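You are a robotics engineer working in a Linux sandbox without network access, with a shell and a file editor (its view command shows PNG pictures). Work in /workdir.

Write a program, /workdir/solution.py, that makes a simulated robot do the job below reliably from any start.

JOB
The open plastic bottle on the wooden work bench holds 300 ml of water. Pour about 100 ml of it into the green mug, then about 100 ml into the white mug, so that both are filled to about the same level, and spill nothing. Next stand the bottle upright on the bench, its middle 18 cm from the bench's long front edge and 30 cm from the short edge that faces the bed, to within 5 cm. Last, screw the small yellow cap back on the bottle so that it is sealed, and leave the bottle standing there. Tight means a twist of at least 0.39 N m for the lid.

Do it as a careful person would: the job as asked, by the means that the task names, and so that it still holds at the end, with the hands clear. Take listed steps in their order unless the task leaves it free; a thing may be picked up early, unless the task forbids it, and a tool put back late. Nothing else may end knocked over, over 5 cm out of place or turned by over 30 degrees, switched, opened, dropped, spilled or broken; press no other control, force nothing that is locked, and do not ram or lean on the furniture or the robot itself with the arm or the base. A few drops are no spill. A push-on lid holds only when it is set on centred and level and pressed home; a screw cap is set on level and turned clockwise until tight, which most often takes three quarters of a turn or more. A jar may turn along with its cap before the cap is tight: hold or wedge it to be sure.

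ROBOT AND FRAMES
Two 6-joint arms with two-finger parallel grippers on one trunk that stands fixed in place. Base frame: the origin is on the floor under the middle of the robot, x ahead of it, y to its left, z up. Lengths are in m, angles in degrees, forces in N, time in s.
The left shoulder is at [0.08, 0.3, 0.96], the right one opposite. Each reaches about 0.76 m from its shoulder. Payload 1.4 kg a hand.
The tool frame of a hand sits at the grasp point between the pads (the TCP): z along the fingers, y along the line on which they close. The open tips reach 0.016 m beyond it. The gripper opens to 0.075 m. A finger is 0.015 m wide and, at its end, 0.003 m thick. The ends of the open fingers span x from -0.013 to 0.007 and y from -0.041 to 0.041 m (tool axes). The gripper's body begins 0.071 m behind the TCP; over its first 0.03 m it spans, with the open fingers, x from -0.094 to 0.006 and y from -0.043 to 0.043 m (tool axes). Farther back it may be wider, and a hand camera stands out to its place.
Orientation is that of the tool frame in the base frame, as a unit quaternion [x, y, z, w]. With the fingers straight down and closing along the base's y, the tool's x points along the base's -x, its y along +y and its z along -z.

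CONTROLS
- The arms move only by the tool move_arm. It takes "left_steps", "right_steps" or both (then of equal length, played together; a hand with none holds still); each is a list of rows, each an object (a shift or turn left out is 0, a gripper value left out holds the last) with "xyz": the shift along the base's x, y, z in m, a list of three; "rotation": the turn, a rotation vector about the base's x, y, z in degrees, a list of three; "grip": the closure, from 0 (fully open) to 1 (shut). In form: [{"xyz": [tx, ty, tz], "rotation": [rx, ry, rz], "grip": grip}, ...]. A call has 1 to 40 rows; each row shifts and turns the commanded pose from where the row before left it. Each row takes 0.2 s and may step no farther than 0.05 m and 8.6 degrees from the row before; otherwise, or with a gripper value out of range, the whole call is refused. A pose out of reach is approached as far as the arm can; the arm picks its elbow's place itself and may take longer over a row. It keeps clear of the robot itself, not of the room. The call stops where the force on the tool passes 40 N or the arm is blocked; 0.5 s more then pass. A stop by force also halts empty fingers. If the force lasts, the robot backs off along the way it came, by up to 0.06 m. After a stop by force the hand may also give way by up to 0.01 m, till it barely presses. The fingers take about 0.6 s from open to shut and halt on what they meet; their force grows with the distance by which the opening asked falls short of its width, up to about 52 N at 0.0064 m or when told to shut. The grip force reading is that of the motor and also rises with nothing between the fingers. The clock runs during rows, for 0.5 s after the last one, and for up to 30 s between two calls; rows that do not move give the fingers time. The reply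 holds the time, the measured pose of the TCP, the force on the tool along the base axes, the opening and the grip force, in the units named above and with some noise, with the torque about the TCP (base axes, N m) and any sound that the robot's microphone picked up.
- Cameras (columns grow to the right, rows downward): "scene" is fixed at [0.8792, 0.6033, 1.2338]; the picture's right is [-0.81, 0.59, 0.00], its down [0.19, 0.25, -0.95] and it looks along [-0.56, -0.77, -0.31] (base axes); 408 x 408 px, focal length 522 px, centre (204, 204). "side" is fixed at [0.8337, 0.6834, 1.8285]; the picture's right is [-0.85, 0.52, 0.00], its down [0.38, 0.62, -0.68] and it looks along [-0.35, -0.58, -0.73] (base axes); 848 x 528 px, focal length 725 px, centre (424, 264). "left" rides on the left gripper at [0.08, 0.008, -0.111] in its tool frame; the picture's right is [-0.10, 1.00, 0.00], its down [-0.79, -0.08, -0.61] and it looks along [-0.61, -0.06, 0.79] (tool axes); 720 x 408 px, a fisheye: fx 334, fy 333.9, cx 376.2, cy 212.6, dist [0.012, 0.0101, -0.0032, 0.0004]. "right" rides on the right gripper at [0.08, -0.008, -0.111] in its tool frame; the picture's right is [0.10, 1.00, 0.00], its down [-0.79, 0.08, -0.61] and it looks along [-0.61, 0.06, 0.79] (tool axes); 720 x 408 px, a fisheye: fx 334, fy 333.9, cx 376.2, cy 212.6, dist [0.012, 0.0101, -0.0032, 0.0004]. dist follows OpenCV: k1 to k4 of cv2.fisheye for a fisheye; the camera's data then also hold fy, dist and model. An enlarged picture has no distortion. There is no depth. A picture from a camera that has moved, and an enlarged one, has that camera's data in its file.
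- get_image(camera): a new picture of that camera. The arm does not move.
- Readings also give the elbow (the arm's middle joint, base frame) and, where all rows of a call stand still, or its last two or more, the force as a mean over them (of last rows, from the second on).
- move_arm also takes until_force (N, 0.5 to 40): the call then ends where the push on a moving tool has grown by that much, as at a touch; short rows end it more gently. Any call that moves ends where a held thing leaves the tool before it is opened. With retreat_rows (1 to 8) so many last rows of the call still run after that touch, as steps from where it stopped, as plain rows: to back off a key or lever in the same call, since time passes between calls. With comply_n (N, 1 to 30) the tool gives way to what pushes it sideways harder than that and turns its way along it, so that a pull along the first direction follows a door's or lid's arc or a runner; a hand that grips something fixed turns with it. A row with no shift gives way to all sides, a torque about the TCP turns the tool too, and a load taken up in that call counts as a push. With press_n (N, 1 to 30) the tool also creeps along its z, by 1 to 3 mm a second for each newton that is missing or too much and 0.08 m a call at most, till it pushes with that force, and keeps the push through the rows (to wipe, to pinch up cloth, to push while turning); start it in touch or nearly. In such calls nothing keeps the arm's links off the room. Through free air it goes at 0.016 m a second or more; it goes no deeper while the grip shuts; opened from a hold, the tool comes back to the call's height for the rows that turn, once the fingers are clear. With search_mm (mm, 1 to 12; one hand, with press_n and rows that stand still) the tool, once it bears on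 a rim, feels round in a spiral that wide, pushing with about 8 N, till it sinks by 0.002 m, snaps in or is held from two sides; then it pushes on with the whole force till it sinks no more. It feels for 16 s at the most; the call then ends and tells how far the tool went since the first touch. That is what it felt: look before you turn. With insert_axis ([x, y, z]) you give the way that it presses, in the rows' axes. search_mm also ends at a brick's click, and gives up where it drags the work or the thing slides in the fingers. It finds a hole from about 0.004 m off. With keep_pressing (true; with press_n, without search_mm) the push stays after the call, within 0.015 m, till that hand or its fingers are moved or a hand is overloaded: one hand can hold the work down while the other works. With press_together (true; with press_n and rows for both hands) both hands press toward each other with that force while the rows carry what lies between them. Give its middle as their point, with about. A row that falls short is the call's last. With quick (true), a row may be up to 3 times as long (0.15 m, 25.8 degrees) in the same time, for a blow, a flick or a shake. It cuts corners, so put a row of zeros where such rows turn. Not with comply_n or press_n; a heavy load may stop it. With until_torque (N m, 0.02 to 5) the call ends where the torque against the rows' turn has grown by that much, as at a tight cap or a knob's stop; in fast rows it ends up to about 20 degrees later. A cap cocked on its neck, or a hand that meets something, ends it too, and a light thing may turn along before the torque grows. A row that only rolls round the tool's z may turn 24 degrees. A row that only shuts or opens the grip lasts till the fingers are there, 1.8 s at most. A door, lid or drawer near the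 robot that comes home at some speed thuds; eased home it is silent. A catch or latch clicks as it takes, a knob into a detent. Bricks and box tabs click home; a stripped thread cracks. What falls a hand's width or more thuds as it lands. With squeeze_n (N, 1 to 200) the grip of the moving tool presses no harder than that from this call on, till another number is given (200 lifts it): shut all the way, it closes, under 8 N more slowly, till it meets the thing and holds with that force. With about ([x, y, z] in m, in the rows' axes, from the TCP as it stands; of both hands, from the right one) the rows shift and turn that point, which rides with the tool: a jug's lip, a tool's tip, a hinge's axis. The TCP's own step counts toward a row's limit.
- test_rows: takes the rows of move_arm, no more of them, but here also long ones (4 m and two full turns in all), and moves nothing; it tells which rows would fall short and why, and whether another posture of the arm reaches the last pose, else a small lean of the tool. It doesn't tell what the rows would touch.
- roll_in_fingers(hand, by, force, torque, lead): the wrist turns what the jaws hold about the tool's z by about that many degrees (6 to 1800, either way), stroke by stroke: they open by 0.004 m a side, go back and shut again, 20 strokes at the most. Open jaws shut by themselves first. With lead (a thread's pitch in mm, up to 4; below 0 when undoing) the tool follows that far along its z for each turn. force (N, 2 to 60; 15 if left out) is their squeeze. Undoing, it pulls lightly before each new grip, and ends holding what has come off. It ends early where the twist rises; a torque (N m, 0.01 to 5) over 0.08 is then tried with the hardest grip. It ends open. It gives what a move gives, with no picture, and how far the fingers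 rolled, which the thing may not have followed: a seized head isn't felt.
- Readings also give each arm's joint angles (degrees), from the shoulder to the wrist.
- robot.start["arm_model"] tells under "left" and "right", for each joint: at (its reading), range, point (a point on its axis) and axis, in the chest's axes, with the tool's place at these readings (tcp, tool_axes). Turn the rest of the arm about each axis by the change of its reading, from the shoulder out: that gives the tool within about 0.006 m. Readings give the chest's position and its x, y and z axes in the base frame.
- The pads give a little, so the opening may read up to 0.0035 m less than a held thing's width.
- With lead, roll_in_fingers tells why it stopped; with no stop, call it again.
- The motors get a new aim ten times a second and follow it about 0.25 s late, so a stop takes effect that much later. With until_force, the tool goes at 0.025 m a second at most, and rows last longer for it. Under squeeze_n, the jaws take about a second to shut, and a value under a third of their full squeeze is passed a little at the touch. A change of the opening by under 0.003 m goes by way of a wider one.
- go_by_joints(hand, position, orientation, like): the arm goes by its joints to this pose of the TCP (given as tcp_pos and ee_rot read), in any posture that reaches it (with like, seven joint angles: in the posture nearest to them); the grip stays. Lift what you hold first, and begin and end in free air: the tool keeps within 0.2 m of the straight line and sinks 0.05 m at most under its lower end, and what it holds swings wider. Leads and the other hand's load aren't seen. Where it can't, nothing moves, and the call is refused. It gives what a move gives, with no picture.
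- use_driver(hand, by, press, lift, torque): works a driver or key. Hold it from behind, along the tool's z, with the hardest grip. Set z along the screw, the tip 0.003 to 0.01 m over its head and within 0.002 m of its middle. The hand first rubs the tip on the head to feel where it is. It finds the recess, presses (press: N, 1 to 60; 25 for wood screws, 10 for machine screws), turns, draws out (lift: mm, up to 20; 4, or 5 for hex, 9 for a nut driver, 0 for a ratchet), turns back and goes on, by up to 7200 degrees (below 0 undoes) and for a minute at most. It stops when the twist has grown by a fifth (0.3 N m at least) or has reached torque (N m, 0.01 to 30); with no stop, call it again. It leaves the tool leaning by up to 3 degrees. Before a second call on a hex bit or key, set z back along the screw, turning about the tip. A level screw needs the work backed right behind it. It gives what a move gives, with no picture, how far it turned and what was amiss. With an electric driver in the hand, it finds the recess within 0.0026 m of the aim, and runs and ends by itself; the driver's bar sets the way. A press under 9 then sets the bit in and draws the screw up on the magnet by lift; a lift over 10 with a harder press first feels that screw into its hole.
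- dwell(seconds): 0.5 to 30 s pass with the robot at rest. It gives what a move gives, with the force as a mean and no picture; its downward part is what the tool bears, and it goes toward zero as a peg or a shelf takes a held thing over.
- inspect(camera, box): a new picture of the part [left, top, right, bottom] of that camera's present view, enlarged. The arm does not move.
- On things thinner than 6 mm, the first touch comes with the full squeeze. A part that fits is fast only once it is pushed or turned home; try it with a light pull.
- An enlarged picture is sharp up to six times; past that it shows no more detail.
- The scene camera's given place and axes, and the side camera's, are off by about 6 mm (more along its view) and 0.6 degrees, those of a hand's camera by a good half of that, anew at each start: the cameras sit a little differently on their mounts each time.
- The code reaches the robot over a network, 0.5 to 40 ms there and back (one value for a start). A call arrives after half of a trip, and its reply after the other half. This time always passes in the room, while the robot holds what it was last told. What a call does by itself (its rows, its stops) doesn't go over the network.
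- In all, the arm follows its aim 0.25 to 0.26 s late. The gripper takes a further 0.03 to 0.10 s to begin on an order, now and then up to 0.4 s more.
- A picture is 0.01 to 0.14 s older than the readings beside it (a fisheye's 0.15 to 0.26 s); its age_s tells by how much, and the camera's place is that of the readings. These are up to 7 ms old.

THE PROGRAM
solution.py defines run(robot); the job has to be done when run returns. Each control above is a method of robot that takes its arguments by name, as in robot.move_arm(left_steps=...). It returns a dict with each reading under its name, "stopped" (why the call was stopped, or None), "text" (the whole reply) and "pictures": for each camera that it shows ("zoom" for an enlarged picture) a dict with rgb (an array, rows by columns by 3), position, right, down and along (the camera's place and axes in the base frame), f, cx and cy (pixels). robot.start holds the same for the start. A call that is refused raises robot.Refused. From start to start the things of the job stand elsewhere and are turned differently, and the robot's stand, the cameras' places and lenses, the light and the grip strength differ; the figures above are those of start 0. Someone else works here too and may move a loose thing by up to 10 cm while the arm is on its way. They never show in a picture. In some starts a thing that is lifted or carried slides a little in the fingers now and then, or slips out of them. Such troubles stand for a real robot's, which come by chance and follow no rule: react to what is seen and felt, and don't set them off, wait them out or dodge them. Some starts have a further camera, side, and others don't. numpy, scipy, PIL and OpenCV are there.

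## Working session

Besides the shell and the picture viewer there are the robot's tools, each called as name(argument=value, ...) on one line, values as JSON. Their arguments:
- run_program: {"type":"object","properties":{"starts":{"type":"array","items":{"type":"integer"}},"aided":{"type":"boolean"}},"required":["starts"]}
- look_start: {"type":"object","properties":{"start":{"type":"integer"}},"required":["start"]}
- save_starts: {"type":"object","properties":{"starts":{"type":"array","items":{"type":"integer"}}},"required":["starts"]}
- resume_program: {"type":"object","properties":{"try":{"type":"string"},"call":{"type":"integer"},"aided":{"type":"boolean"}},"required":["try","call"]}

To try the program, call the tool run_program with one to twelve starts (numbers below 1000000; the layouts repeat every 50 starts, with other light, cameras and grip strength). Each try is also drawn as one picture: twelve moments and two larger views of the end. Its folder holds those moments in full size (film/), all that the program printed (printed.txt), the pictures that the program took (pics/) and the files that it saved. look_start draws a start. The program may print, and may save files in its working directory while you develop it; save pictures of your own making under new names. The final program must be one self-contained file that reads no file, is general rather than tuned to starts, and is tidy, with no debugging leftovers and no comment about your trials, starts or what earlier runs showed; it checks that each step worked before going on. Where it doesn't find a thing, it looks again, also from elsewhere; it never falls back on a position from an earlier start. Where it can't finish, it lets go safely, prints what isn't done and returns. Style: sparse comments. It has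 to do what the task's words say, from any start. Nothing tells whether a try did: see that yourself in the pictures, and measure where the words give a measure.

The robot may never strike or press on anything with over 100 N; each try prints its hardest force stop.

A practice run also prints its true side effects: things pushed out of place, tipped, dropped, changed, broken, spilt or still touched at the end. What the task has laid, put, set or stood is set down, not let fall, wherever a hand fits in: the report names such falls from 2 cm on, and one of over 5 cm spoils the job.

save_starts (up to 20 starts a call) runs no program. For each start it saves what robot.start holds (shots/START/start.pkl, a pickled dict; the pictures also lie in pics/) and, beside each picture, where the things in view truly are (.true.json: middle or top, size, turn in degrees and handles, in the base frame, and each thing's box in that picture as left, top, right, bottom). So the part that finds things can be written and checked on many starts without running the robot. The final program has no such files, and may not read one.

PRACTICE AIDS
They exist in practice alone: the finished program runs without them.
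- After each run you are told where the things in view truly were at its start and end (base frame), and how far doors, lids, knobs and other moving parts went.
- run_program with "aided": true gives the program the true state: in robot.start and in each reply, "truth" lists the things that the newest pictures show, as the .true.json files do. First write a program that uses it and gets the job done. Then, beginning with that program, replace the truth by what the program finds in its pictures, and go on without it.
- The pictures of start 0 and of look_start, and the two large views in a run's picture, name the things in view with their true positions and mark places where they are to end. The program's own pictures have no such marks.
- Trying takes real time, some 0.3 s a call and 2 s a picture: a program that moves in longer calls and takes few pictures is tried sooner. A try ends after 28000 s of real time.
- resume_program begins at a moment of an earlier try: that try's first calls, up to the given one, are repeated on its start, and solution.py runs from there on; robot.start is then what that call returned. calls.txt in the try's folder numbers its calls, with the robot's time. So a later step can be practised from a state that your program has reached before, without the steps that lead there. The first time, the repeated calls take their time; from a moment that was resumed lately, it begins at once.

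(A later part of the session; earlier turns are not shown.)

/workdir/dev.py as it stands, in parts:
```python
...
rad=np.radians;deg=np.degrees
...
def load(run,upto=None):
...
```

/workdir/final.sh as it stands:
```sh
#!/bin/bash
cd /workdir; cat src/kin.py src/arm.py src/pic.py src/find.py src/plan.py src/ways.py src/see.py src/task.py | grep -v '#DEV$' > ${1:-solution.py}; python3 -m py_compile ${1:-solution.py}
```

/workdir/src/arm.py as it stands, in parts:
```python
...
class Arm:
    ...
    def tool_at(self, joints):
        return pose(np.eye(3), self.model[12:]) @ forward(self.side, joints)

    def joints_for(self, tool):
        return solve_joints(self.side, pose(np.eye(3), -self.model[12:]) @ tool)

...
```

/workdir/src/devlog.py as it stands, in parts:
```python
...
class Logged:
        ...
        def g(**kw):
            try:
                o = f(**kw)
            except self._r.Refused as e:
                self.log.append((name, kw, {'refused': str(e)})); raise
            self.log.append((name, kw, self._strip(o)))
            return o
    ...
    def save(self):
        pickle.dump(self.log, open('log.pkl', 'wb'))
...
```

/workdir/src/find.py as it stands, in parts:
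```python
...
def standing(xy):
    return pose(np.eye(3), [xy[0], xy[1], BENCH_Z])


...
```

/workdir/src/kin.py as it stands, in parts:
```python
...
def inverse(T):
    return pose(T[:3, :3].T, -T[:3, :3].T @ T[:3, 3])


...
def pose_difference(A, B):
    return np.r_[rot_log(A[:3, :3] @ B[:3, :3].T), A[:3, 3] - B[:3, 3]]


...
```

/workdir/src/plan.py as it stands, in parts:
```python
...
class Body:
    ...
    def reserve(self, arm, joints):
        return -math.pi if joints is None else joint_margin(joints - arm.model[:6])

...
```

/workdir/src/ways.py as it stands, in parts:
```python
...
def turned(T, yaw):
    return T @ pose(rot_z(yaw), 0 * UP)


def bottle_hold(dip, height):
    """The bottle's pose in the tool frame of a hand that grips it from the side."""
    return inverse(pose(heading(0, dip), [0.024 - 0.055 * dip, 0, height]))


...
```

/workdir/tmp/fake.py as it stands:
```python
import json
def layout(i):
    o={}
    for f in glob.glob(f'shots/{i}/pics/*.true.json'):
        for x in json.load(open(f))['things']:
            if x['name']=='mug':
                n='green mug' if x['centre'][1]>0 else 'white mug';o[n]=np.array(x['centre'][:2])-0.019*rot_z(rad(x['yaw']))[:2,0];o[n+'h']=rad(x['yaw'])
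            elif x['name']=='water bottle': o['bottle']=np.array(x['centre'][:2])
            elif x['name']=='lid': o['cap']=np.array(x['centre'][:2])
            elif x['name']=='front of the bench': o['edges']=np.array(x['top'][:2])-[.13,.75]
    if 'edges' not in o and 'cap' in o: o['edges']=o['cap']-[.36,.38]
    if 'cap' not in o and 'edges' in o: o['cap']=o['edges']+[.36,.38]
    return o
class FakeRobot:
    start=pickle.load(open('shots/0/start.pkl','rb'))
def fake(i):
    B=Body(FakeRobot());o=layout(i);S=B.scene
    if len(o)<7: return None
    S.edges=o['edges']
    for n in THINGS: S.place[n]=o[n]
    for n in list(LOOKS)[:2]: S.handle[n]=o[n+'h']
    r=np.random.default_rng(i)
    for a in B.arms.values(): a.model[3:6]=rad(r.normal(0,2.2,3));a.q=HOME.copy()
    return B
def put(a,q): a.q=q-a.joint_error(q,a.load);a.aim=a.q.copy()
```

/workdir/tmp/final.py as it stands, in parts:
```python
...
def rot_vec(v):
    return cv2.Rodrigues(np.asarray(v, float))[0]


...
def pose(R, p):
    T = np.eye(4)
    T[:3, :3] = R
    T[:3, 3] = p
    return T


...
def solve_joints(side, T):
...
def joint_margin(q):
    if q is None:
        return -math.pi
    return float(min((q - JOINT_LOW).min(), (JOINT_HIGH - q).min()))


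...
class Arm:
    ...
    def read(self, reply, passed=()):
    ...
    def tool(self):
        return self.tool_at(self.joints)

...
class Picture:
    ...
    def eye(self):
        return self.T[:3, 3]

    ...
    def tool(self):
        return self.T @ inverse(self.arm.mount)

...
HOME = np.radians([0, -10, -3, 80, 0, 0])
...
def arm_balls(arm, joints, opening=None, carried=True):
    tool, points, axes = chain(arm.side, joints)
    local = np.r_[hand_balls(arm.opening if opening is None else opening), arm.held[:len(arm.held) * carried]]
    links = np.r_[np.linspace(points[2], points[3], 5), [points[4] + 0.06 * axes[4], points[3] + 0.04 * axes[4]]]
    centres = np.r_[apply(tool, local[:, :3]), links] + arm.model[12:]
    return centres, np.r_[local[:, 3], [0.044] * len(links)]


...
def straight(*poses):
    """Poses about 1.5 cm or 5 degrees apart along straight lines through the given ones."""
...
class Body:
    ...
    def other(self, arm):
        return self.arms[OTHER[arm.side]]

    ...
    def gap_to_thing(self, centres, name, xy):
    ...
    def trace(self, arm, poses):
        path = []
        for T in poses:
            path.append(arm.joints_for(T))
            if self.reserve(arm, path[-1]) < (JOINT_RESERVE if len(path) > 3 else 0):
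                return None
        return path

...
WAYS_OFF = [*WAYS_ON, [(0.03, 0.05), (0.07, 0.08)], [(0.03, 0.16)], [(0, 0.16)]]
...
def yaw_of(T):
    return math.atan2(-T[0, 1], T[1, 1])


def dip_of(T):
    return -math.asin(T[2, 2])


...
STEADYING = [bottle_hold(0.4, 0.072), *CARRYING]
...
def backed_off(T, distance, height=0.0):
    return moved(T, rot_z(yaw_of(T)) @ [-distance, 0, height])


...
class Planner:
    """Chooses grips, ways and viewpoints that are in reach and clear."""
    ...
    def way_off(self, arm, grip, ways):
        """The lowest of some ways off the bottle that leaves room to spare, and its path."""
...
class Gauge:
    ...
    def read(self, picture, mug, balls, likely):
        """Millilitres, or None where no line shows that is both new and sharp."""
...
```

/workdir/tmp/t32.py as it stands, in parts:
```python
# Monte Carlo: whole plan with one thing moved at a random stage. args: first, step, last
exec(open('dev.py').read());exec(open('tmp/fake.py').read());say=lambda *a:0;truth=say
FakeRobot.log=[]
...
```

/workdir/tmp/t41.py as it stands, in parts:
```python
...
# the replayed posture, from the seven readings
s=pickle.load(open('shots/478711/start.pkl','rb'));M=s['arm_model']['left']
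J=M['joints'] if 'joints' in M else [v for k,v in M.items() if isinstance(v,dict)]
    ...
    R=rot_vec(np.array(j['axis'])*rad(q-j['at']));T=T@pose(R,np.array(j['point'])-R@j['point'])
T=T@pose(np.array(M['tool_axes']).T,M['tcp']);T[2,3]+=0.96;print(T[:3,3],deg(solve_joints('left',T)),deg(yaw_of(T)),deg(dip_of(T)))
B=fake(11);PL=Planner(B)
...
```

```bash
cd /workdir; python3 - <<'E'
exec(open('dev.py').read());exec(open('tmp/fake.py').read());say=lambda *a:0
s=pickle.load(open('shots/478711/start.pkl','rb'));M=s['arm_model']['left'];print({k:np.shape(v) for k,v in M.items()})
T=np.eye(4)
for at,ax,pt,q in zip(M['at'],M['axis'],M['point'],[31.9,67.1,0.0,51.4,43.4,24.1,-73.3]):
    R=rot_vec(np.array(ax)*rad(q-at));T=T@pose(R,np.array(pt)-R@pt)
T=T@pose(np.array(M['tool_axes']).T,M['tcp']);T[2,3]+=0.96;q=solve_joints('left',T);print(T[:3,3],deg(q),deg(joint_margin(q)),deg(yaw_of(T)),deg(dip_of(T)))
B=fake(11);PL=Planner(B);a=B.arms['left'];put(B.other(a),HOME);put(a,q);a.opening=0.075;xy=(a.tool@STEADYING[0])[:2,3];B.scene.place['bottle']=xy
print([B.trace(a,straight(a.tool,*[backed_off(a.tool,*p) for p in w])) is not None for w in WAYS_OFF])
way,path=PL.way_off(a,a.tool,WAYS_OFF);print(way,np.round([1000*(B.gap_to_thing(arm_balls(a,q)[0],'bottle',xy)-arm_balls(a,q)[1]).min() for q in [a.joints]+path],1))
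E
./final.sh tmp/final.py; python3 tmp/lint.py | tail -4; ./final.sh; rm -rf tmp/src_046; cp -r src tmp/src_046; cp solution.py tmp/solution_046.py; diff tmp/solution_040.py solution.py
(timeout 500 python3 tmp/t32.py 300 2 400 > tmp/mcA.txt 2>&1 &) ; timeout 500 python3 tmp/t32.py 301 2 400 > tmp/mcB.txt 2>&1; sleep 10; cat tmp/mcA.txt tmp/mcB.txt | wc -l; cat tmp/mcA.txt tmp/mcB.txt | grep -v " ok "
python3 - <<'E'
import numpy as np,glob
used={int(d.split('start')[1]) for d in glob.glob('/workdir/runs/*')}|{int(d.split('/')[-1]) for d in glob.glob('/workdir/shots/*')}
r=np.random.default_rng(4646);print([int(x) for x in r.integers(20000,1000000,30) if x not in used][:24])
E
```

```text
{'at': (7,), 'range': (7, 2), 'point': (7, 3), 'axis': (7, 3), 'slides': (7,), 'tcp': (3,), 'tool_axes': (3, 3)}
[ 0.457 -0.106  0.823] [-31.908  67.083 -38.57   43.36  -65.901  73.276] 22.09897734090123 -115.15267907452973 22.826993875059433
[True, False, False, False, False]
[(0.045, 0), (0.085, 0.02)] [-5.  -5.  -4.1 -0.1  5.  11.9 21.7 32.8 44.5]
Closing unused [] set()
add unused set() undefined {'H', 'slots', 'g'} shadows set()
over_neck unused set() undefined {'bottle', 'yaw', 'self'} shadows set()
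2060 lines; docstrings 86 comments 9 long 0
1194c1194
<         """The lowest of some ways off the bottle that leaves room to spare, and its path."""
---
>         """The lowest of some ways off the bottle that is in reach, or nearly so, and leaves room; with its path."""
1197,1201c1197,1203
<             path = self.body.trace(arm, straight(grip, *[backed_off(grip, *place) for place in way]))
<             if path:
<                 gap = min(self.body.clearance(arm, joints, ["bottle", "bench"]) for joints in path)
<                 options.append((min(gap, 0.02) - 0.003 * rank, (way, path)))
<         return first(best_first(options), f"the {arm.side} hand has no way to or from the bottle")
---
>             poses = straight(grip, *[backed_off(grip, *place) for place in way])
>             exact = self.body.trace(arm, poses)
>             path = exact or self.body.trace_nearly(arm, poses)
>             gap = min(self.body.clearance(arm, joints, ["bottle", "bench"]) for joints in path)
>             miss = np.linalg.norm(pose_difference(arm.tool_at(path[-1]), poses[-1]) * POSE_SCALE)
>             options.append((bool(exact) + min(gap, 0.02) - 0.003 * rank - miss, (way, path)))
>         return best_first(options)[0]
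55
313 FAIL <green mug g6> gap1000 ['the bottle is out of reach.'] 41s
[226138, 147576, 883131, 748498, 389034, 496229, 181212, 368816, 848593, 71749, 755341, 21004, 514377, 499080, 430814, 166505, 756093, 820203, 266095, 448345, 876107, 838497, 23833, 417938]
```

```bash
cd /workdir; python3 - <<'E'
exec(open('dev.py').read());exec(open('tmp/fake.py').read());say=lambda *a:0
q=rad([-31.908,67.083,-38.57,43.36,-65.901,73.276])
B=fake(11);PL=Planner(B);a=B.arms['left'];put(B.other(a),HOME);put(a,q);a.opening=0.075;T0=a.tool.copy();xy=(a.tool@STEADYING[0])[:2,3];B.scene.place['bottle']=xy
for w in WAYS_OFF:
    Q=[a.joints_for(T) for T in straight(a.tool,*[backed_off(a.tool,*p) for p in w])]
    print(w,[None if x is None else int(deg(joint_margin(x))) for x in Q],None if Q[-1] is None else deg(Q[-1]).round())
for dy in (0,-2,-4,-6,-8):
  for dd in (-4,0,4):
    T=turned(standing(xy),yaw_of(T0)+rad(dy))@inverse(bottle_hold(0.4+rad(dd),0.072));q=a.joints_for(T)
    if B.reserve(a,q)<0: continue
    put(a,q);ex=[B.trace(a,straight(a.tool,*[backed_off(a.tool,*p) for p in w])) is not None for w in WAYS_OFF]
    way,path=PL.way_off(a,a.tool,WAYS_OFF);g=[1000*(B.gap_to_thing(arm_balls(a,q)[0],'bottle',xy)-arm_balls(a,q)[1]).min() for q in [a.joints]+path]
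    d=pose_difference(a.tool_at(path[-1]),backed_off(T,*way[-1]))
    print(dy,dd,sum(ex),WAYS_OFF.index(way),f'gap {g[0]:.1f} {min(g):.1f} {g[-1]:.0f} miss {deg(np.linalg.norm(d[:3])):.1f} deg {1000*np.linalg.norm(d[3:]):.1f} mm; step {deg(np.abs(np.diff(path,axis=0)).max()):.0f}')
E
```

```text
[(0.045, 0), (0.085, 0.02)] [22, 21, 21, 21, 21, 20, 14, 4] [-23.  79. -67.  82. -67.  96.]
[(0.035, 0.035), (0.085, 0.05)] [22, 21, 21, 21, 21, 20, 14, 6, None] None
[(0.03, 0.05), (0.07, 0.08)] [22, 21, 21, 21, 21, 18, 13, 3, None] None
[(0.03, 0.16)] [22, 22, 21, 21, 21, 21, 18, 12, 1, None, None, None] None
[(0, 0.16)] [22, 22, 22, 22, 22, 22, 21, 17, 11, 1, None, None] None
0 -4 0 0 gap -1.1 -1.2 41 miss 2.0 deg 0.5 mm; step 10
0 0 0 0 gap -1.5 -1.5 45 miss 1.9 deg 0.5 mm; step 8
0 4 0 0 gap -1.5 -1.5 49 miss 1.9 deg 0.5 mm; step 6
-2 -4 0 0 gap -1.1 -1.2 40 miss 4.1 deg 0.7 mm; step 8
-2 0 0 0 gap -1.5 -1.5 44 miss 4.0 deg 0.8 mm; step 6
-2 4 0 0 gap -1.5 -1.5 48 miss 3.9 deg 0.9 mm; step 4
```

```bash
cd /workdir; pkill -f t32.py; cmp solution.py tmp/solution_046.py && echo same
```

```text
same
```

run_program(starts=[226138,147576,883131,748498,389034,496229,181212,368816,848593,71749,755341,21004])

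```text
start 226138: the program ran to its end; ended at 492 s after 399 calls; force stops 0; side effects: none; picture: runs/046_start226138/film.png
truly, at the start (base frame, m): water bottle middle [0.475, 0.105, 0.866], turned -60.0 degrees; mug middle [0.501, 0.242, 0.807], turned 25.0 degrees; mug middle [0.447, -0.128, 0.807], turned 113.0 degrees; front of the bench top [0.41, 0.45, 0.76], turned -90.0 degrees; purple sleep mask middle [0.651, 0.28, 0.763], its own corners [[0.619, 0.355, 0.763], [0.591, 0.224, 0.763], [0.678, 0.208, 0.763], [0.705, 0.335, 0.763]], 91% lying open; right bench drawer middle [0.528, 0.229, 0.646], slid to 0.0 (shut 0.0, open 0.39); lid middle [0.64, 0.08, 0.766], turned -90.0 degrees; purple sleep mask middle [0.646, 0.55, 0.763], its own corners [[0.59, 0.61, 0.763], [0.609, 0.478, 0.763], [0.696, 0.491, 0.763], [0.678, 0.62, 0.763]], 91% lying open; blue sleep mask middle [0.798, 0.217, 0.768], its own corners [[0.847, 0.219, 0.763], [0.847, 0.219, 0.768], [0.762, 0.24, 0.768], [0.762, 0.241, 0.763]], 46% lying open
truly, at the end (base frame, m): water bottle middle [0.462, 0.007, 0.866], turned -149.0 degrees; mug middle [0.501, 0.242, 0.807], turned 25.0 degrees; mug middle [0.447, -0.128, 0.807], turned 113.0 degrees; front of the bench top [0.41, 0.45, 0.76], turned -90.0 degrees; lid middle [0.462, 0.007, 0.97], turned -47.0 degrees
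truly, parts that move: right bench drawer slides from 0 (shut) to 390 (open) mm: 0 at the start, 0 to 0 on the way, 0 at the end; upper mask drawer slides from 0 (shut) to 170 (open) mm: 0 at the start, 0 to 0 on the way, 0 at the end; lower mask drawer slides from 0 (shut) to 170 (open) mm: 0 at the start, 0 to 0 on the way, 0 at the end
The green mug holds about 104 ml, going by its waterline.
Trouble: the bottle has slipped in the fingers.
The white mug holds about 106 ml, going by its waterline.
The cap is tight, at a twist of about 0.74 N m.
The bottle stands 0.6 cm from its place.

start 147576: the program ran to its end; ended at 438 s after 372 calls; force stops 0; side effects: none; picture: runs/046_start147576/film.png
truly, at the start (base frame, m): water bottle middle [0.468, 0.083, 0.866], turned 75.0 degrees; mug middle [0.369, 0.174, 0.807], turned 87.0 degrees; mug middle [0.399, -0.161, 0.807], turned -112.0 degrees; front of the bench top [0.36, 0.45, 0.76], turned -90.0 degrees; purple sleep mask middle [0.601, 0.28, 0.763], its own corners [[0.569, 0.355, 0.763], [0.541, 0.224, 0.763], [0.628, 0.208, 0.763], [0.655, 0.335, 0.763]], 91% lying open; lid middle [0.59, 0.08, 0.766], turned -90.0 degrees; purple sleep mask middle [0.596, 0.55, 0.763], its own corners [[0.54, 0.61, 0.763], [0.559, 0.478, 0.763], [0.646, 0.491, 0.763], [0.628, 0.62, 0.763]], 91% lying open; blue sleep mask middle [0.748, 0.217, 0.768], its own corners [[0.797, 0.219, 0.763], [0.797, 0.219, 0.768], [0.712, 0.24, 0.768], [0.712, 0.241, 0.763]], 46% lying open
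truly, at the end (base frame, m): water bottle middle [0.416, -0.002, 0.866], turned 50.0 degrees; mug middle [0.369, 0.174, 0.807], turned 87.0 degrees; mug middle [0.399, -0.161, 0.807], turned -112.0 degrees; front of the bench top [0.36, 0.45, 0.76], turned -90.0 degrees; lid middle [0.416, -0.002, 0.97], turned -37.0 degrees; purple sleep mask middle [0.601, 0.28, 0.763], its own corners [[0.569, 0.355, 0.763], [0.541, 0.224, 0.763], [0.628, 0.208, 0.763], [0.655, 0.335, 0.763]], 91% lying open
truly, parts that move: upper mask drawer slides from 0 (shut) to 170 (open) mm: 0 at the start, 0 to 0 on the way, 0 at the end; lower mask drawer slides from 0 (shut) to 170 (open) mm: 0 at the start, 0 to 0 on the way, 0 at the end
The green mug holds about 98 ml, going by its waterline.
The white mug holds about 102 ml, going by its waterline.
The cap is tight, at a twist of about 0.74 N m.
The bottle stands 0.6 cm from its place.

start 883131: the program ran to its end; ended at 408 s after 347 calls; force stops 0; side effects: none; picture: runs/046_start883131/film.png
truly, at the start (base frame, m): water bottle middle [0.52, -0.052, 0.866], turned 160.0 degrees; mug middle [0.376, 0.184, 0.807], turned 12.0 degrees; mug middle [0.482, -0.262, 0.807], turned -41.0 degrees; front of the bench top [0.41, 0.35, 0.76], turned -90.0 degrees; purple sleep mask middle [0.651, 0.18, 0.763], its own corners [[0.619, 0.255, 0.763], [0.591, 0.124, 0.763], [0.678, 0.108, 0.763], [0.705, 0.235, 0.763]], 91% lying open; purple sleep mask middle [0.646, 0.45, 0.763], its own corners [[0.59, 0.51, 0.763], [0.609, 0.378, 0.763], [0.696, 0.391, 0.763], [0.678, 0.52, 0.763]], 91% lying open; lid middle [0.64, -0.02, 0.766], turned -90.0 degrees
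truly, at the end (base frame, m): water bottle middle [0.461, -0.097, 0.866], turned 158.0 degrees; mug middle [0.376, 0.184, 0.807], turned 12.0 degrees; mug middle [0.482, -0.262, 0.807], turned -41.0 degrees; front of the bench top [0.41, 0.35, 0.76], turned -90.0 degrees; lid middle [0.461, -0.097, 0.97], turned -25.0 degrees
truly, parts that move: upper mask drawer slides from 0 (shut) to 170 (open) mm: 0 at the start, 0 to 0 on the way, 0 at the end; lower mask drawer slides from 0 (shut) to 170 (open) mm: 0 at the start, 0 to 0 on the way, 0 at the end
The green mug holds about 101 ml, going by its waterline.
The white mug holds about 98 ml, going by its waterline.
The cap is tight, at a twist of about 0.70 N m.
The bottle stands 0.2 cm from its place.

start 748498: the program ran to its end; ended at 443 s after 394 calls; force stops 0; side effects: none; picture: runs/046_start748498/film.png
truly, at the start (base frame, m): water bottle middle [0.474, 0.17, 0.866], turned 67.0 degrees; mug middle [0.476, 0.306, 0.807], turned 75.0 degrees; mug middle [0.411, -0.158, 0.807], turned 84.0 degrees; front of the bench top [0.41, 0.5, 0.76], turned -90.0 degrees; purple sleep mask middle [0.651, 0.33, 0.763], its own corners [[0.619, 0.405, 0.763], [0.591, 0.274, 0.763], [0.678, 0.258, 0.763], [0.705, 0.385, 0.763]], 91% lying open; lid middle [0.64, 0.13, 0.766], turned -90.0 degrees; purple sleep mask middle [0.646, 0.6, 0.763], its own corners [[0.59, 0.66, 0.763], [0.609, 0.528, 0.763], [0.696, 0.541, 0.763], [0.678, 0.67, 0.763]], 91% lying open; blue sleep mask middle [0.798, 0.267, 0.768], its own corners [[0.847, 0.269, 0.763], [0.847, 0.269, 0.768], [0.762, 0.29, 0.768], [0.762, 0.291, 0.763]], 46% lying open
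truly, at the end (base frame, m): water bottle middle [0.461, 0.054, 0.866], turned 24.0 degrees; mug middle [0.476, 0.306, 0.807], turned 75.0 degrees; mug middle [0.411, -0.158, 0.807], turned 84.0 degrees; front of the bench top [0.41, 0.5, 0.76], turned -90.0 degrees; lid middle [0.461, 0.054, 0.97], turned -43.0 degrees
truly, parts that move: right bench drawer slides from 0 (shut) to 390 (open) mm: 0 at the start, 0 to 0 on the way, 0 at the end; upper mask drawer slides from 0 (shut) to 170 (open) mm: 0 at the start, 0 to 0 on the way, 0 at the end; lower mask drawer slides from 0 (shut) to 170 (open) mm: 0 at the start, 0 to 0 on the way, 0 at the end
The green mug holds about 103 ml, going by its waterline.
The white mug holds about 102 ml, going by its waterline.
The cap is tight, at a twist of about 0.73 N m.
The bottle stands 0.1 cm from its place.

start 389034: the program ran to its end; ended at 441 s after 395 calls; force stops 0; side effects: none; picture: runs/046_start389034/film.png
truly, at the start (base frame, m): water bottle middle [0.497, -0.085, 0.866], turned -71.0 degrees; mug middle [0.349, 0.254, 0.807], turned 150.0 degrees; mug middle [0.376, -0.16, 0.807], turned 22.0 degrees; front of the bench top [0.41, 0.45, 0.76], turned -90.0 degrees; purple sleep mask middle [0.651, 0.28, 0.763], its own corners [[0.619, 0.355, 0.763], [0.591, 0.224, 0.763], [0.678, 0.208, 0.763], [0.705, 0.335, 0.763]], 91% lying open; purple sleep mask middle [0.646, 0.55, 0.763], its own corners [[0.59, 0.61, 0.763], [0.609, 0.478, 0.763], [0.696, 0.491, 0.763], [0.678, 0.62, 0.763]], 91% lying open; blue sleep mask middle [0.798, 0.217, 0.768], its own corners [[0.847, 0.219, 0.763], [0.847, 0.219, 0.768], [0.762, 0.24, 0.768], [0.762, 0.241, 0.763]],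 46% lying open
truly, at the end (base frame, m): water bottle middle [0.458, -0.001, 0.866], turned -94.0 degrees; mug middle [0.349, 0.254, 0.807], turned 150.0 degrees; mug middle [0.376, -0.16, 0.807], turned 22.0 degrees; front of the bench top [0.41, 0.45, 0.76], turned -90.0 degrees; lid middle [0.458, -0.001, 0.97], turned -8.0 degrees
truly, parts that move: upper mask drawer slides from 0 (shut) to 170 (open) mm: 0 at the start, 0 to 0 on the way, 0 at the end; lower mask drawer slides from 0 (shut) to 170 (open) mm: 0 at the start, 0 to 0 on the way, 0 at the end
The green mug holds about 102 ml, going by its waterline.
The white mug holds about 105 ml, going by its waterline.
The cap is tight, at a twist of about 0.70 N m.
The bottle stands 0.7 cm from its place.

start 496229: the program ran to its end; ended at 399 s after 362 calls; force stops 0; side effects: none; picture: runs/046_start496229/film.png
truly, at the start (base frame, m): water bottle middle [0.556, -0.117, 0.866], turned 19.0 degrees; mug middle [0.519, 0.096, 0.807], turned -9.0 degrees; mug middle [0.551, -0.273, 0.807], turned -36.0 degrees; front of the bench top [0.46, 0.4, 0.76], turned -90.0 degrees; purple sleep mask middle [0.701, 0.23, 0.763], its own corners [[0.669, 0.305, 0.763], [0.641, 0.174, 0.763], [0.728, 0.158, 0.763], [0.755, 0.285, 0.763]], 91% lying open; purple sleep mask middle [0.696, 0.5, 0.763], its own corners [[0.64, 0.56, 0.763], [0.659, 0.428, 0.763], [0.746, 0.441, 0.763], [0.728, 0.57, 0.763]], 91% lying open; lid middle [0.69, 0.03, 0.766], turned -90.0 degrees
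truly, at the end (base frame, m): water bottle middle [0.517, -0.051, 0.866], turned 27.0 degrees; mug middle [0.519, 0.096, 0.807], turned -9.0 degrees; mug middle [0.551, -0.272, 0.807], turned -36.0 degrees; front of the bench top [0.46, 0.4, 0.76], turned -90.0 degrees; lid middle [0.517, -0.051, 0.97], turned 1.0 degrees
truly, parts that move: right bench drawer slides from 0 (shut) to 390 (open) mm: 0 at the start, 0 to 0 on the way, 0 at the end; upper mask drawer slides from 0 (shut) to 170 (open) mm: 0 at the start, 0 to 0 on the way, 0 at the end; lower mask drawer slides from 0 (shut) to 170 (open) mm: 0 at the start, 0 to 0 on the way, 0 at the end
The green mug holds about 97 ml, going by its waterline.
The white mug holds about 96 ml, going by its waterline.
The cap is tight, at a twist of about 0.69 N m.
The bottle stands 0.7 cm from its place.

start 181212: the program ran to its end; ended at 505 s after 471 calls; force stops 0; side effects: none; picture: runs/046_start181212/film.png
truly, at the start (base frame, m): water bottle middle [0.502, -0.132, 0.866], turned -31.0 degrees; mug middle [0.431, 0.291, 0.807], turned -179.0 degrees; mug middle [0.423, -0.26, 0.807], turned -136.0 degrees; front of the bench top [0.41, 0.4, 0.76], turned -90.0 degrees; purple sleep mask middle [0.651, 0.23, 0.763], its own corners [[0.619, 0.305, 0.763], [0.591, 0.174, 0.763], [0.678, 0.158, 0.763], [0.705, 0.285, 0.763]], 91% lying open; purple sleep mask middle [0.646, 0.5, 0.763], its own corners [[0.59, 0.56, 0.763], [0.609, 0.428, 0.763], [0.696, 0.441, 0.763], [0.678, 0.57, 0.763]], 91% lying open; lid middle [0.64, 0.03, 0.766], turned -90.0 degrees; blue sleep mask middle [0.798, 0.167, 0.768], its own corners [[0.847, 0.169, 0.763], [0.847, 0.169,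 0.768], [0.762, 0.19, 0.768], [0.762, 0.191, 0.763]], 46% lying open
truly, at the end (base frame, m): water bottle middle [0.464, -0.05, 0.866], turned -32.0 degrees; mug middle [0.431, 0.291, 0.807], turned -179.0 degrees; mug middle [0.423, -0.26, 0.807], turned -136.0 degrees; front of the bench top [0.41, 0.4, 0.76], turned -90.0 degrees; lid middle [0.463, -0.05, 0.97], turned -32.0 degrees
truly, parts that move: upper mask drawer slides from 0 (shut) to 170 (open) mm: 0 at the start, 0 to 0 on the way, 0 at the end; lower mask drawer slides from 0 (shut) to 170 (open) mm: 0 at the start, 0 to 0 on the way, 0 at the end
The green mug holds about 99 ml, going by its waterline.
Trouble: the bottle has slipped in the fingers.
The white mug holds about 100 ml, going by its waterline.
The cap is tight, at a twist of about 0.72 N m.
The bottle stands 0.3 cm from its place.

start 368816: the program ran to its end; ended at 427 s after 367 calls; force stops 0; side effects: none; picture: runs/046_start368816/film.png
truly, at the start (base frame, m): water bottle middle [0.462, 0.057, 0.866], turned -55.0 degrees; mug middle [0.483, 0.246, 0.807], turned 80.0 degrees; mug middle [0.448, -0.198, 0.807], turned -118.0 degrees; front of the bench top [0.36, 0.4, 0.76], turned -90.0 degrees; purple sleep mask middle [0.601, 0.23, 0.763], its own corners [[0.569, 0.305, 0.763], [0.541, 0.174, 0.763], [0.628, 0.158, 0.763], [0.655, 0.285, 0.763]], 91% lying open; purple sleep mask middle [0.596, 0.5, 0.763], its own corners [[0.54, 0.56, 0.763], [0.559, 0.428, 0.763], [0.646, 0.441, 0.763], [0.628, 0.57, 0.763]], 91% lying open; lid middle [0.59, 0.03, 0.766], turned -90.0 degrees; blue sleep mask middle [0.748, 0.167, 0.768], its own corners [[0.797, 0.169, 0.763], [0.797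, 0.169, 0.768], [0.712, 0.19, 0.768], [0.712, 0.191, 0.763]], 46% lying open; lint roller middle [0.75, 0.59, 0.786], turned -86.0 degrees
truly, at the end (base frame, m): water bottle middle [0.413, -0.048, 0.866], turned -33.0 degrees; mug middle [0.483, 0.246, 0.807], turned 80.0 degrees; mug middle [0.448, -0.198, 0.807], turned -118.0 degrees; front of the bench top [0.36, 0.4, 0.76], turned -90.0 degrees; lid middle [0.413, -0.048, 0.97], turned -36.0 degrees; purple sleep mask middle [0.601, 0.23, 0.763], its own corners [[0.569, 0.305, 0.763], [0.541, 0.174, 0.763], [0.628, 0.158, 0.763], [0.655, 0.285, 0.763]], 91% lying open
truly, parts that move: upper mask drawer slides from 0 (shut) to 170 (open) mm: 0 at the start, 0 to 0 on the way, 0 at the end; lower mask drawer slides from 0 (shut) to 170 (open) mm: 0 at the start, 0 to 0 on the way, 0 at the end
The green mug holds about 99 ml, going by its waterline.
The white mug holds about 98 ml, going by its waterline.
The cap is tight, at a twist of about 0.68 N m.
The bottle stands 0.1 cm from its place.

start 848593: the program ran to its end; ended at 449 s after 384 calls; force stops 0; side effects: none; picture: runs/046_start848593/film.png
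truly, at the start (base frame, m): water bottle middle [0.493, -0.101, 0.866], turned 5.0 degrees; mug middle [0.402, 0.183, 0.807], turned 108.0 degrees; mug middle [0.439, -0.216, 0.807], turned -137.0 degrees; front of the bench top [0.41, 0.45, 0.76], turned -90.0 degrees; purple sleep mask middle [0.651, 0.28, 0.763], its own corners [[0.619, 0.355, 0.763], [0.591, 0.224, 0.763], [0.678, 0.208, 0.763], [0.705, 0.335, 0.763]], 91% lying open; right bench drawer middle [0.528, 0.229, 0.646], slid to 0.0 (shut 0.0, open 0.39); lid middle [0.64, 0.08, 0.766], turned -90.0 degrees; purple sleep mask middle [0.646, 0.55, 0.763], its own corners [[0.59, 0.61, 0.763], [0.609, 0.478, 0.763], [0.696, 0.491, 0.763], [0.678, 0.62, 0.763]], 91% lying open; blue sleep mask middle [0.798, 0.217, 0.768], its own corners [[0.847, 0.219, 0.763], [0.847, 0.219, 0.768], [0.762, 0.24, 0.768], [0.762, 0.241, 0.763]], 46% lying open
truly, at the end (base frame, m): water bottle middle [0.463, -0.004, 0.866], turned 66.0 degrees; mug middle [0.402, 0.183, 0.807], turned 108.0 degrees; mug middle [0.439, -0.216, 0.807], turned -137.0 degrees; front of the bench top [0.41, 0.45, 0.76], turned -90.0 degrees; lid middle [0.463, -0.004, 0.97], turned -32.0 degrees
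truly, parts that move: right bench drawer slides from 0 (shut) to 390 (open) mm: 0 at the start, 0 to 0 on the way, 0 at the end; upper mask drawer slides from 0 (shut) to 170 (open) mm: 0 at the start, 0 to 0 on the way, 0 at the end; lower mask drawer slides from 0 (shut) to 170 (open) mm: 0 at the start, 0 to 0 on the way, 0 at the end
The green mug holds about 104 ml, going by its waterline.
The white mug holds about 106 ml, going by its waterline.
The cap is tight, at a twist of about 0.73 N m.
The bottle stands 0.5 cm from its place.

start 71749: the program ran to its end; ended at 488 s after 445 calls; force stops 0; side effects: none; picture: runs/046_start71749/film.png
truly, at the start (base frame, m): water bottle middle [0.51, -0.112, 0.866], turned 51.0 degrees; mug middle [0.446, 0.232, 0.807], turned 178.0 degrees; mug middle [0.471, -0.274, 0.807], turned 13.0 degrees; front of the bench top [0.41, 0.4, 0.76], turned -90.0 degrees; purple sleep mask middle [0.651, 0.23, 0.763], its own corners [[0.619, 0.305, 0.763], [0.591, 0.174, 0.763], [0.678, 0.158, 0.763], [0.705, 0.285, 0.763]], 91% lying open; purple sleep mask middle [0.646, 0.5, 0.763], its own corners [[0.59, 0.56, 0.763], [0.609, 0.428, 0.763], [0.696, 0.441, 0.763], [0.678, 0.57, 0.763]], 91% lying open; lid middle [0.64, 0.03, 0.766], turned -90.0 degrees; blue sleep mask middle [0.798, 0.167, 0.768], its own corners [[0.847, 0.169, 0.763], [0.847, 0.169, 0.768], [0.762, 0.19, 0.768], [0.762, 0.191, 0.763]], 46% lying open
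truly, at the end (base frame, m): water bottle middle [0.462, -0.055, 0.866], turned 65.0 degrees; mug middle [0.446, 0.232, 0.807], turned 178.0 degrees; mug middle [0.471, -0.274, 0.807], turned 13.0 degrees; front of the bench top [0.41, 0.4, 0.76], turned -90.0 degrees; lid middle [0.462, -0.055, 0.97], turned -36.0 degrees
truly, parts that move: upper mask drawer slides from 0 (shut) to 170 (open) mm: 0 at the start, 0 to 0 on the way, 0 at the end; lower mask drawer slides from 0 (shut) to 170 (open) mm: 0 at the start, 0 to 0 on the way, 0 at the end
The green mug holds about 102 ml, going by its waterline.
The white mug holds about 101 ml, going by its waterline.
Trouble: the bottle has slipped in the fingers.
Trouble: the right arm has no clear way.
The cap is tight, at a twist of about 0.68 N m.
The bottle stands 0.6 cm from its place.

start 755341: the program ran to its end; ended at 473 s after 399 calls; force stops 0; side effects: none; picture: runs/046_start755341/film.png
truly, at the start (base frame, m): water bottle middle [0.502, -0.081, 0.866], turned -81.0 degrees; mug middle [0.489, 0.137, 0.807], turned 71.0 degrees; mug middle [0.434, -0.227, 0.807], turned -143.0 degrees; front of the bench top [0.41, 0.45, 0.76], turned -90.0 degrees; purple sleep mask middle [0.651, 0.28, 0.763], its own corners [[0.619, 0.355, 0.763], [0.591, 0.224, 0.763], [0.678, 0.208, 0.763], [0.705, 0.335, 0.763]], 91% lying open; lid middle [0.64, 0.08, 0.766], turned -90.0 degrees; purple sleep mask middle [0.646, 0.55, 0.763], its own corners [[0.59, 0.61, 0.763], [0.609, 0.478, 0.763], [0.696, 0.491, 0.763], [0.678, 0.62, 0.763]], 91% lying open; blue sleep mask middle [0.798, 0.217, 0.768], its own corners [[0.847, 0.219, 0.763], [0.847, 0.219, 0.768], [0.762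, 0.24, 0.768], [0.762, 0.241, 0.763]], 46% lying open
truly, at the end (base frame, m): water bottle middle [0.461, 0.001, 0.866], turned -65.0 degrees; mug middle [0.489, 0.137, 0.807], turned 71.0 degrees; mug middle [0.434, -0.227, 0.807], turned -143.0 degrees; front of the bench top [0.41, 0.45, 0.76], turned -90.0 degrees; lid middle [0.461, 0.001, 0.97], turned 1.0 degrees
truly, parts that move: right bench drawer slides from 0 (shut) to 390 (open) mm: 0 at the start, 0 to 0 on the way, 0 at the end; upper mask drawer slides from 0 (shut) to 170 (open) mm: 0 at the start, 0 to 0 on the way, 0 at the end; lower mask drawer slides from 0 (shut) to 170 (open) mm: 0 at the start, 0 to 0 on the way, 0 at the end
The green mug holds about 99 ml, going by its waterline.
The white mug holds about 110 ml, going by its waterline.
The cap is tight, at a twist of about 0.71 N m.
The bottle stands 0.1 cm from its place.

start 21004: the program ran to its end; ended at 418 s after 378 calls; force stops 0; side effects: none; picture: runs/046_start21004/film.png
truly, at the start (base frame, m): water bottle middle [0.513, -0.121, 0.866], turned 126.0 degrees; mug middle [0.369, 0.251, 0.807], turned -124.0 degrees; mug middle [0.464, -0.272, 0.807], turned -114.0 degrees; front of the bench top [0.41, 0.4, 0.76], turned -90.0 degrees; purple sleep mask middle [0.651, 0.23, 0.763], its own corners [[0.619, 0.305, 0.763], [0.591, 0.174, 0.763], [0.678, 0.158, 0.763], [0.705, 0.285, 0.763]], 91% lying open; purple sleep mask middle [0.646, 0.5, 0.763], its own corners [[0.59, 0.56, 0.763], [0.609, 0.428, 0.763], [0.696, 0.441, 0.763], [0.678, 0.57, 0.763]], 91% lying open; lid middle [0.64, 0.03, 0.766], turned -90.0 degrees; blue sleep mask middle [0.798, 0.167, 0.768],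 its own corners [[0.847, 0.169, 0.763], [0.847, 0.169, 0.768], [0.762, 0.19, 0.768], [0.762, 0.191, 0.763]], 46% lying open
truly, at the end (base frame, m): water bottle middle [0.459, -0.051, 0.866], turned 159.0 degrees; mug middle [0.369, 0.251, 0.807], turned -124.0 degrees; mug middle [0.464, -0.272, 0.807], turned -114.0 degrees; front of the bench top [0.41, 0.4, 0.76], turned -90.0 degrees; lid middle [0.459, -0.051, 0.97], turned -44.0 degrees
truly, parts that move: upper mask drawer slides from 0 (shut) to 170 (open) mm: 0 at the start, 0 to 0 on the way, 0 at the end; lower mask drawer slides from 0 (shut) to 170 (open) mm: 0 at the start, 0 to 0 on the way, 0 at the end
The green mug holds about 108 ml, going by its waterline.
The white mug holds about 100 ml, going by its waterline.
The cap is tight, at a twist of about 0.75 N m.
The bottle stands 0.3 cm from its place.
```

save_starts(starts=[226138,147576,883131,748498,389034,496229,181212,368816,848593,71749,755341,21004])

```text
shots/226138: start.pkl, pics/000_scene.true.json, pics/000_right.true.json, pics/000_left.true.json, pics/000_side.true.json
shots/147576: start.pkl, pics/000_scene.true.json, pics/000_right.true.json, pics/000_left.true.json, pics/000_side.true.json
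shots/883131: start.pkl, pics/000_scene.true.json, pics/000_right.true.json, pics/000_left.true.json, pics/000_side.true.json
shots/748498: start.pkl, pics/000_scene.true.json, pics/000_right.true.json, pics/000_left.true.json, pics/000_side.true.json
shots/389034: start.pkl, pics/000_scene.true.json, pics/000_right.true.json, pics/000_left.true.json, pics/000_side.true.json
shots/496229: start.pkl, pics/000_scene.true.json, pics/000_right.true.json, pics/000_left.true.json, pics/000_side.true.json
shots/181212: start.pkl, pics/000_scene.true.json, pics/000_right.true.json, pics/000_left.true.json, pics/000_side.true.json
shots/368816: start.pkl, pics/000_scene.true.json, pics/000_right.true.json, pics/000_left.true.json, pics/000_side.true.json
shots/848593: start.pkl, pics/000_scene.true.json, pics/000_right.true.json, pics/000_left.true.json, pics/000_side.true.json
shots/71749: start.pkl, pics/000_scene.true.json, pics/000_right.true.json, pics/000_left.true.json, pics/000_side.true.json
shots/755341: start.pkl, pics/000_scene.true.json, pics/000_right.true.json, pics/000_left.true.json, pics/000_side.true.json
shots/21004: start.pkl, pics/000_scene.true.json, pics/000_right.true.json, pics/000_left.true.json, pics/000_side.true.json
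```

```bash
cd /workdir; echo '{}' > tmp/moved.txt; rm -f tmp/m.png tmp/m2.png; timeout 540 python3 tmp/f1.py runs/046*; python3 - <<'E'
from PIL import Image
import glob
F=sorted(glob.glob('runs/046*/film.png'));W=Image.new('RGB',(4*380,3*260))
for k,f in enumerate(F): W.paste(Image.open(f).crop((900,615,1280,875)),(380*(k%4),260*(k//4)))
W.save('tmp/m3.png')
E
cmp solution.py runs/046_start21004/solution.py && echo "final file = tried file"; grep -nE "DEV|truth|open\(|say\(|pickle" solution.py; head -14 solution.py
```

```text
final file = tried file
"""Pour 100 ml into each of two mugs, stand the bottle at its place and screw its cap on."""
import math
import re
from contextlib import contextmanager, suppress
from functools import cached_property
from itertools import islice

import cv2
import numpy as np
from scipy import ndimage
from scipy.optimize import least_squares
from scipy.spatial.transform import Rotation

UP = np.array([0.0, 0.0, 1.0])
```

View /workdir/tmp/m2.png

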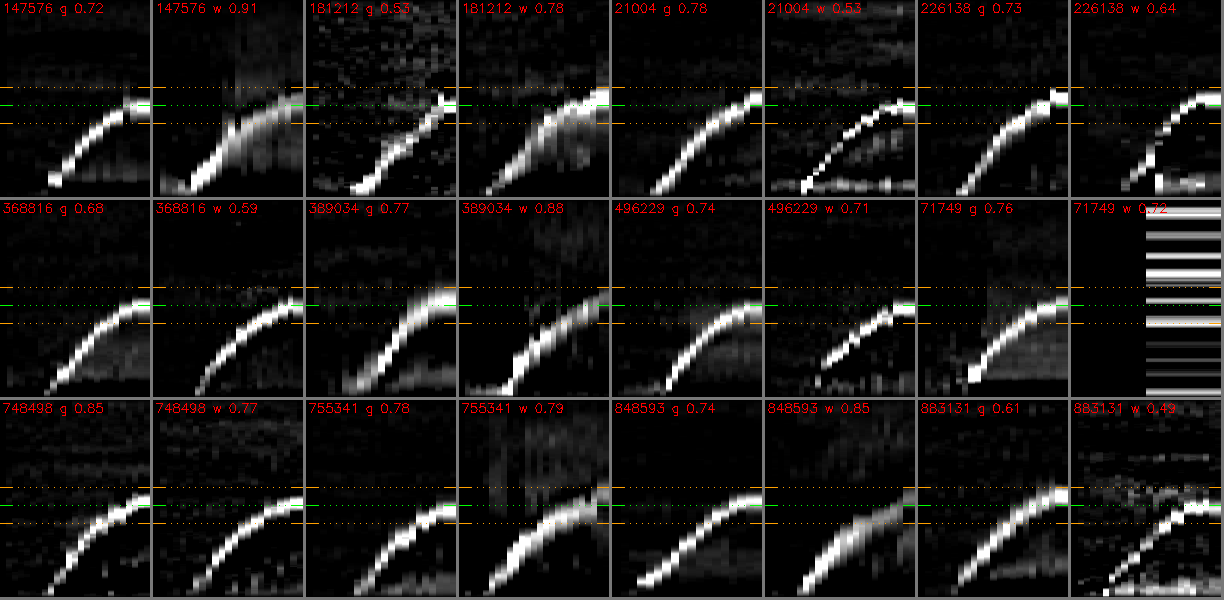

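View /workdir/tmp/m3.png

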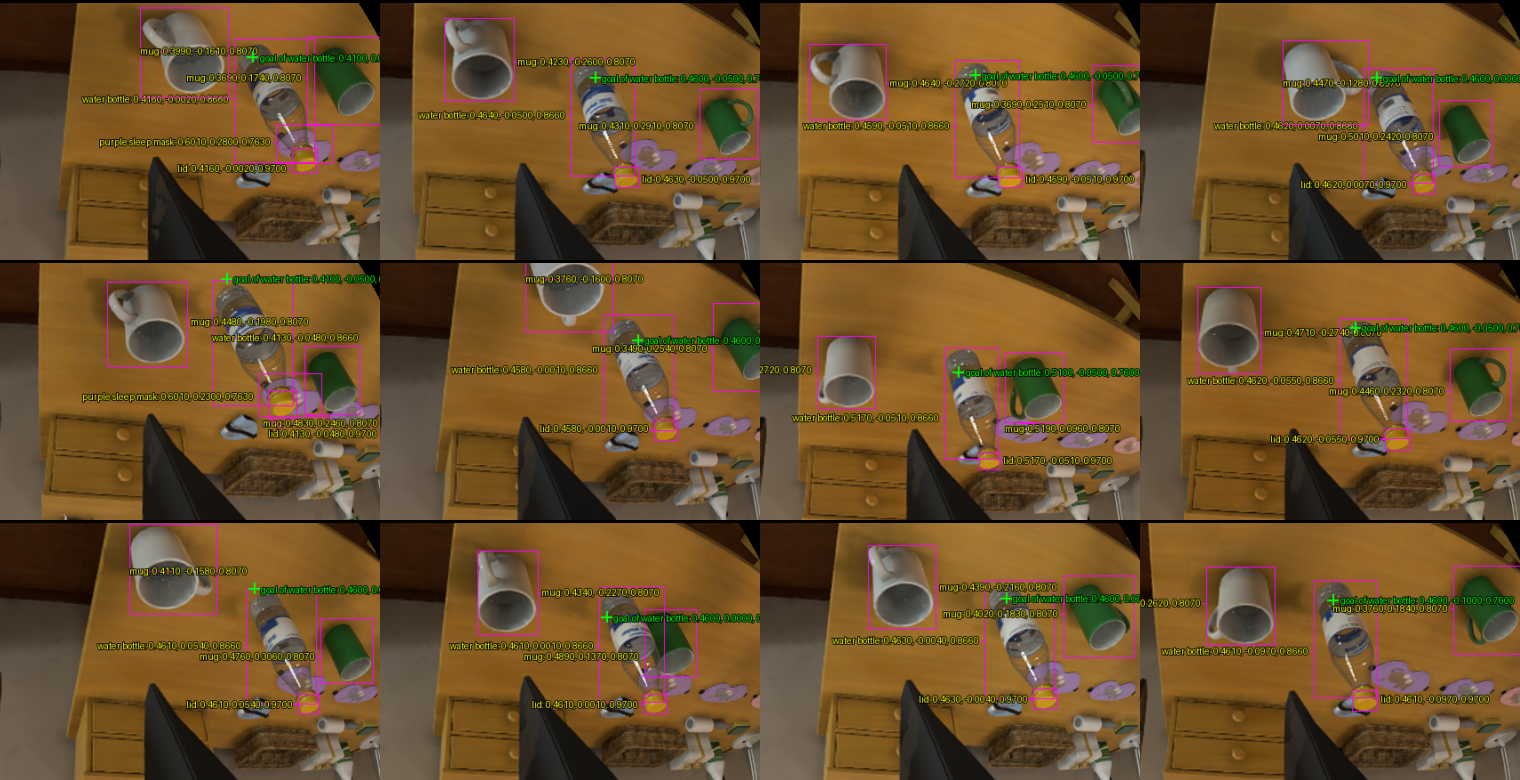

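```bash
cd /workdir; python3 - <<'E'
import glob,os,json,numpy as np
from PIL import Image,ImageDraw
run='runs/046_start71749'
L=[l.split() for l in open(run+'/calls.txt') if l[0].isdigit()];names=[l[3] for l in L]
files=sorted((f for f in glob.glob(run+'/pics/*.png') if '/000_' not in f),key=lambda f:int(os.path.basename(f).split('_')[0]))
ks=[k for k,x in enumerate(names) if x in('inspect','get_image')];F=dict(zip(ks,files))
k=[k+2 for k in range(len(names)-3) if names[k:k+4]==['dwell','inspect','inspect','move_arm']][-1]
pos=lambda j:np.array(json.load(open(F[j][:-4]+'.json'))['position'])
S=[j for j in ks if k-110<j<=k and 'zoom' in F[j] and np.linalg.norm(pos(j)-pos(k))<0.05]
print(' | '.join(f"{j+1} {L[j][1]}s {np.round(1000*(pos(j)-pos(S[0])),1)}" for j in S))
W=Image.new('RGB',(1600,400))
for i,j in enumerate([S[3],S[len(S)//2],S[-4],S[-1]]):
    im=Image.open(F[j]).convert('RGB').resize((400,400));ImageDraw.Draw(im).text((4,4),str(j+1),fill='yellow');W.paste(im,(400*i,0))
W.save('tmp/m3.png')
E
```

```text
159 163.9s [0. 0. 0.] | 162 172.3s [-0.3 -0.5 -1.7] | 165 175.0s [-0.4 -0.5 -1.7] | 168 178.2s [-0.4 -0.6 -1.7] | 171 181.6s [-0.5 -0.7 -1.6] | 173 182.4s [-0.5 -0.7 -1.6] | 175 183.2s [-0.5 -0.7 -1.6] | 178 184.1s [-0.5 -0.7 -1.6] | 180 184.9s [-0.6 -0.8 -1.6] | 182 185.7s [-0.6 -0.8 -1.7] | 184 186.5s [-0.6 -0.8 -1.6] | 187 187.5s [-0.6 -0.8 -1.6] | 189 188.3s [-0.6 -0.8 -1.6] | 191 189.1s [-0.6 -0.8 -1.6] | 193 189.9s [-0.6 -0.8 -1.6] | 196 190.8s [-0.6 -0.9 -1.6] | 198 191.7s [-0.6 -0.9 -1.6] | 200 192.5s [-0.6 -0.9 -1.6] | 202 193.3s [-0.7 -0.9 -1.6] | 205 194.2s [-0.7 -0.9 -1.6] | 207 195.0s [-0.7 -0.9 -1.6] | 209 195.8s [-0.7 -0.9 -1.6] | 211 196.7s [-0.7 -1.  -1.6] | 213 197.5s [-0.7 -1.  -1.7] | 215 198.3s [-0.2 -1.8 -6.7] | 217 199.1s [ 0.2 -1.7 -9.8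] | 219 199.9s [ 0.2 -1.8 -9.9] | 222 202.6s [ 0.2 -1.8 -9.9] | 223 202.7s [ 0.2 -1.8 -9.9]
```

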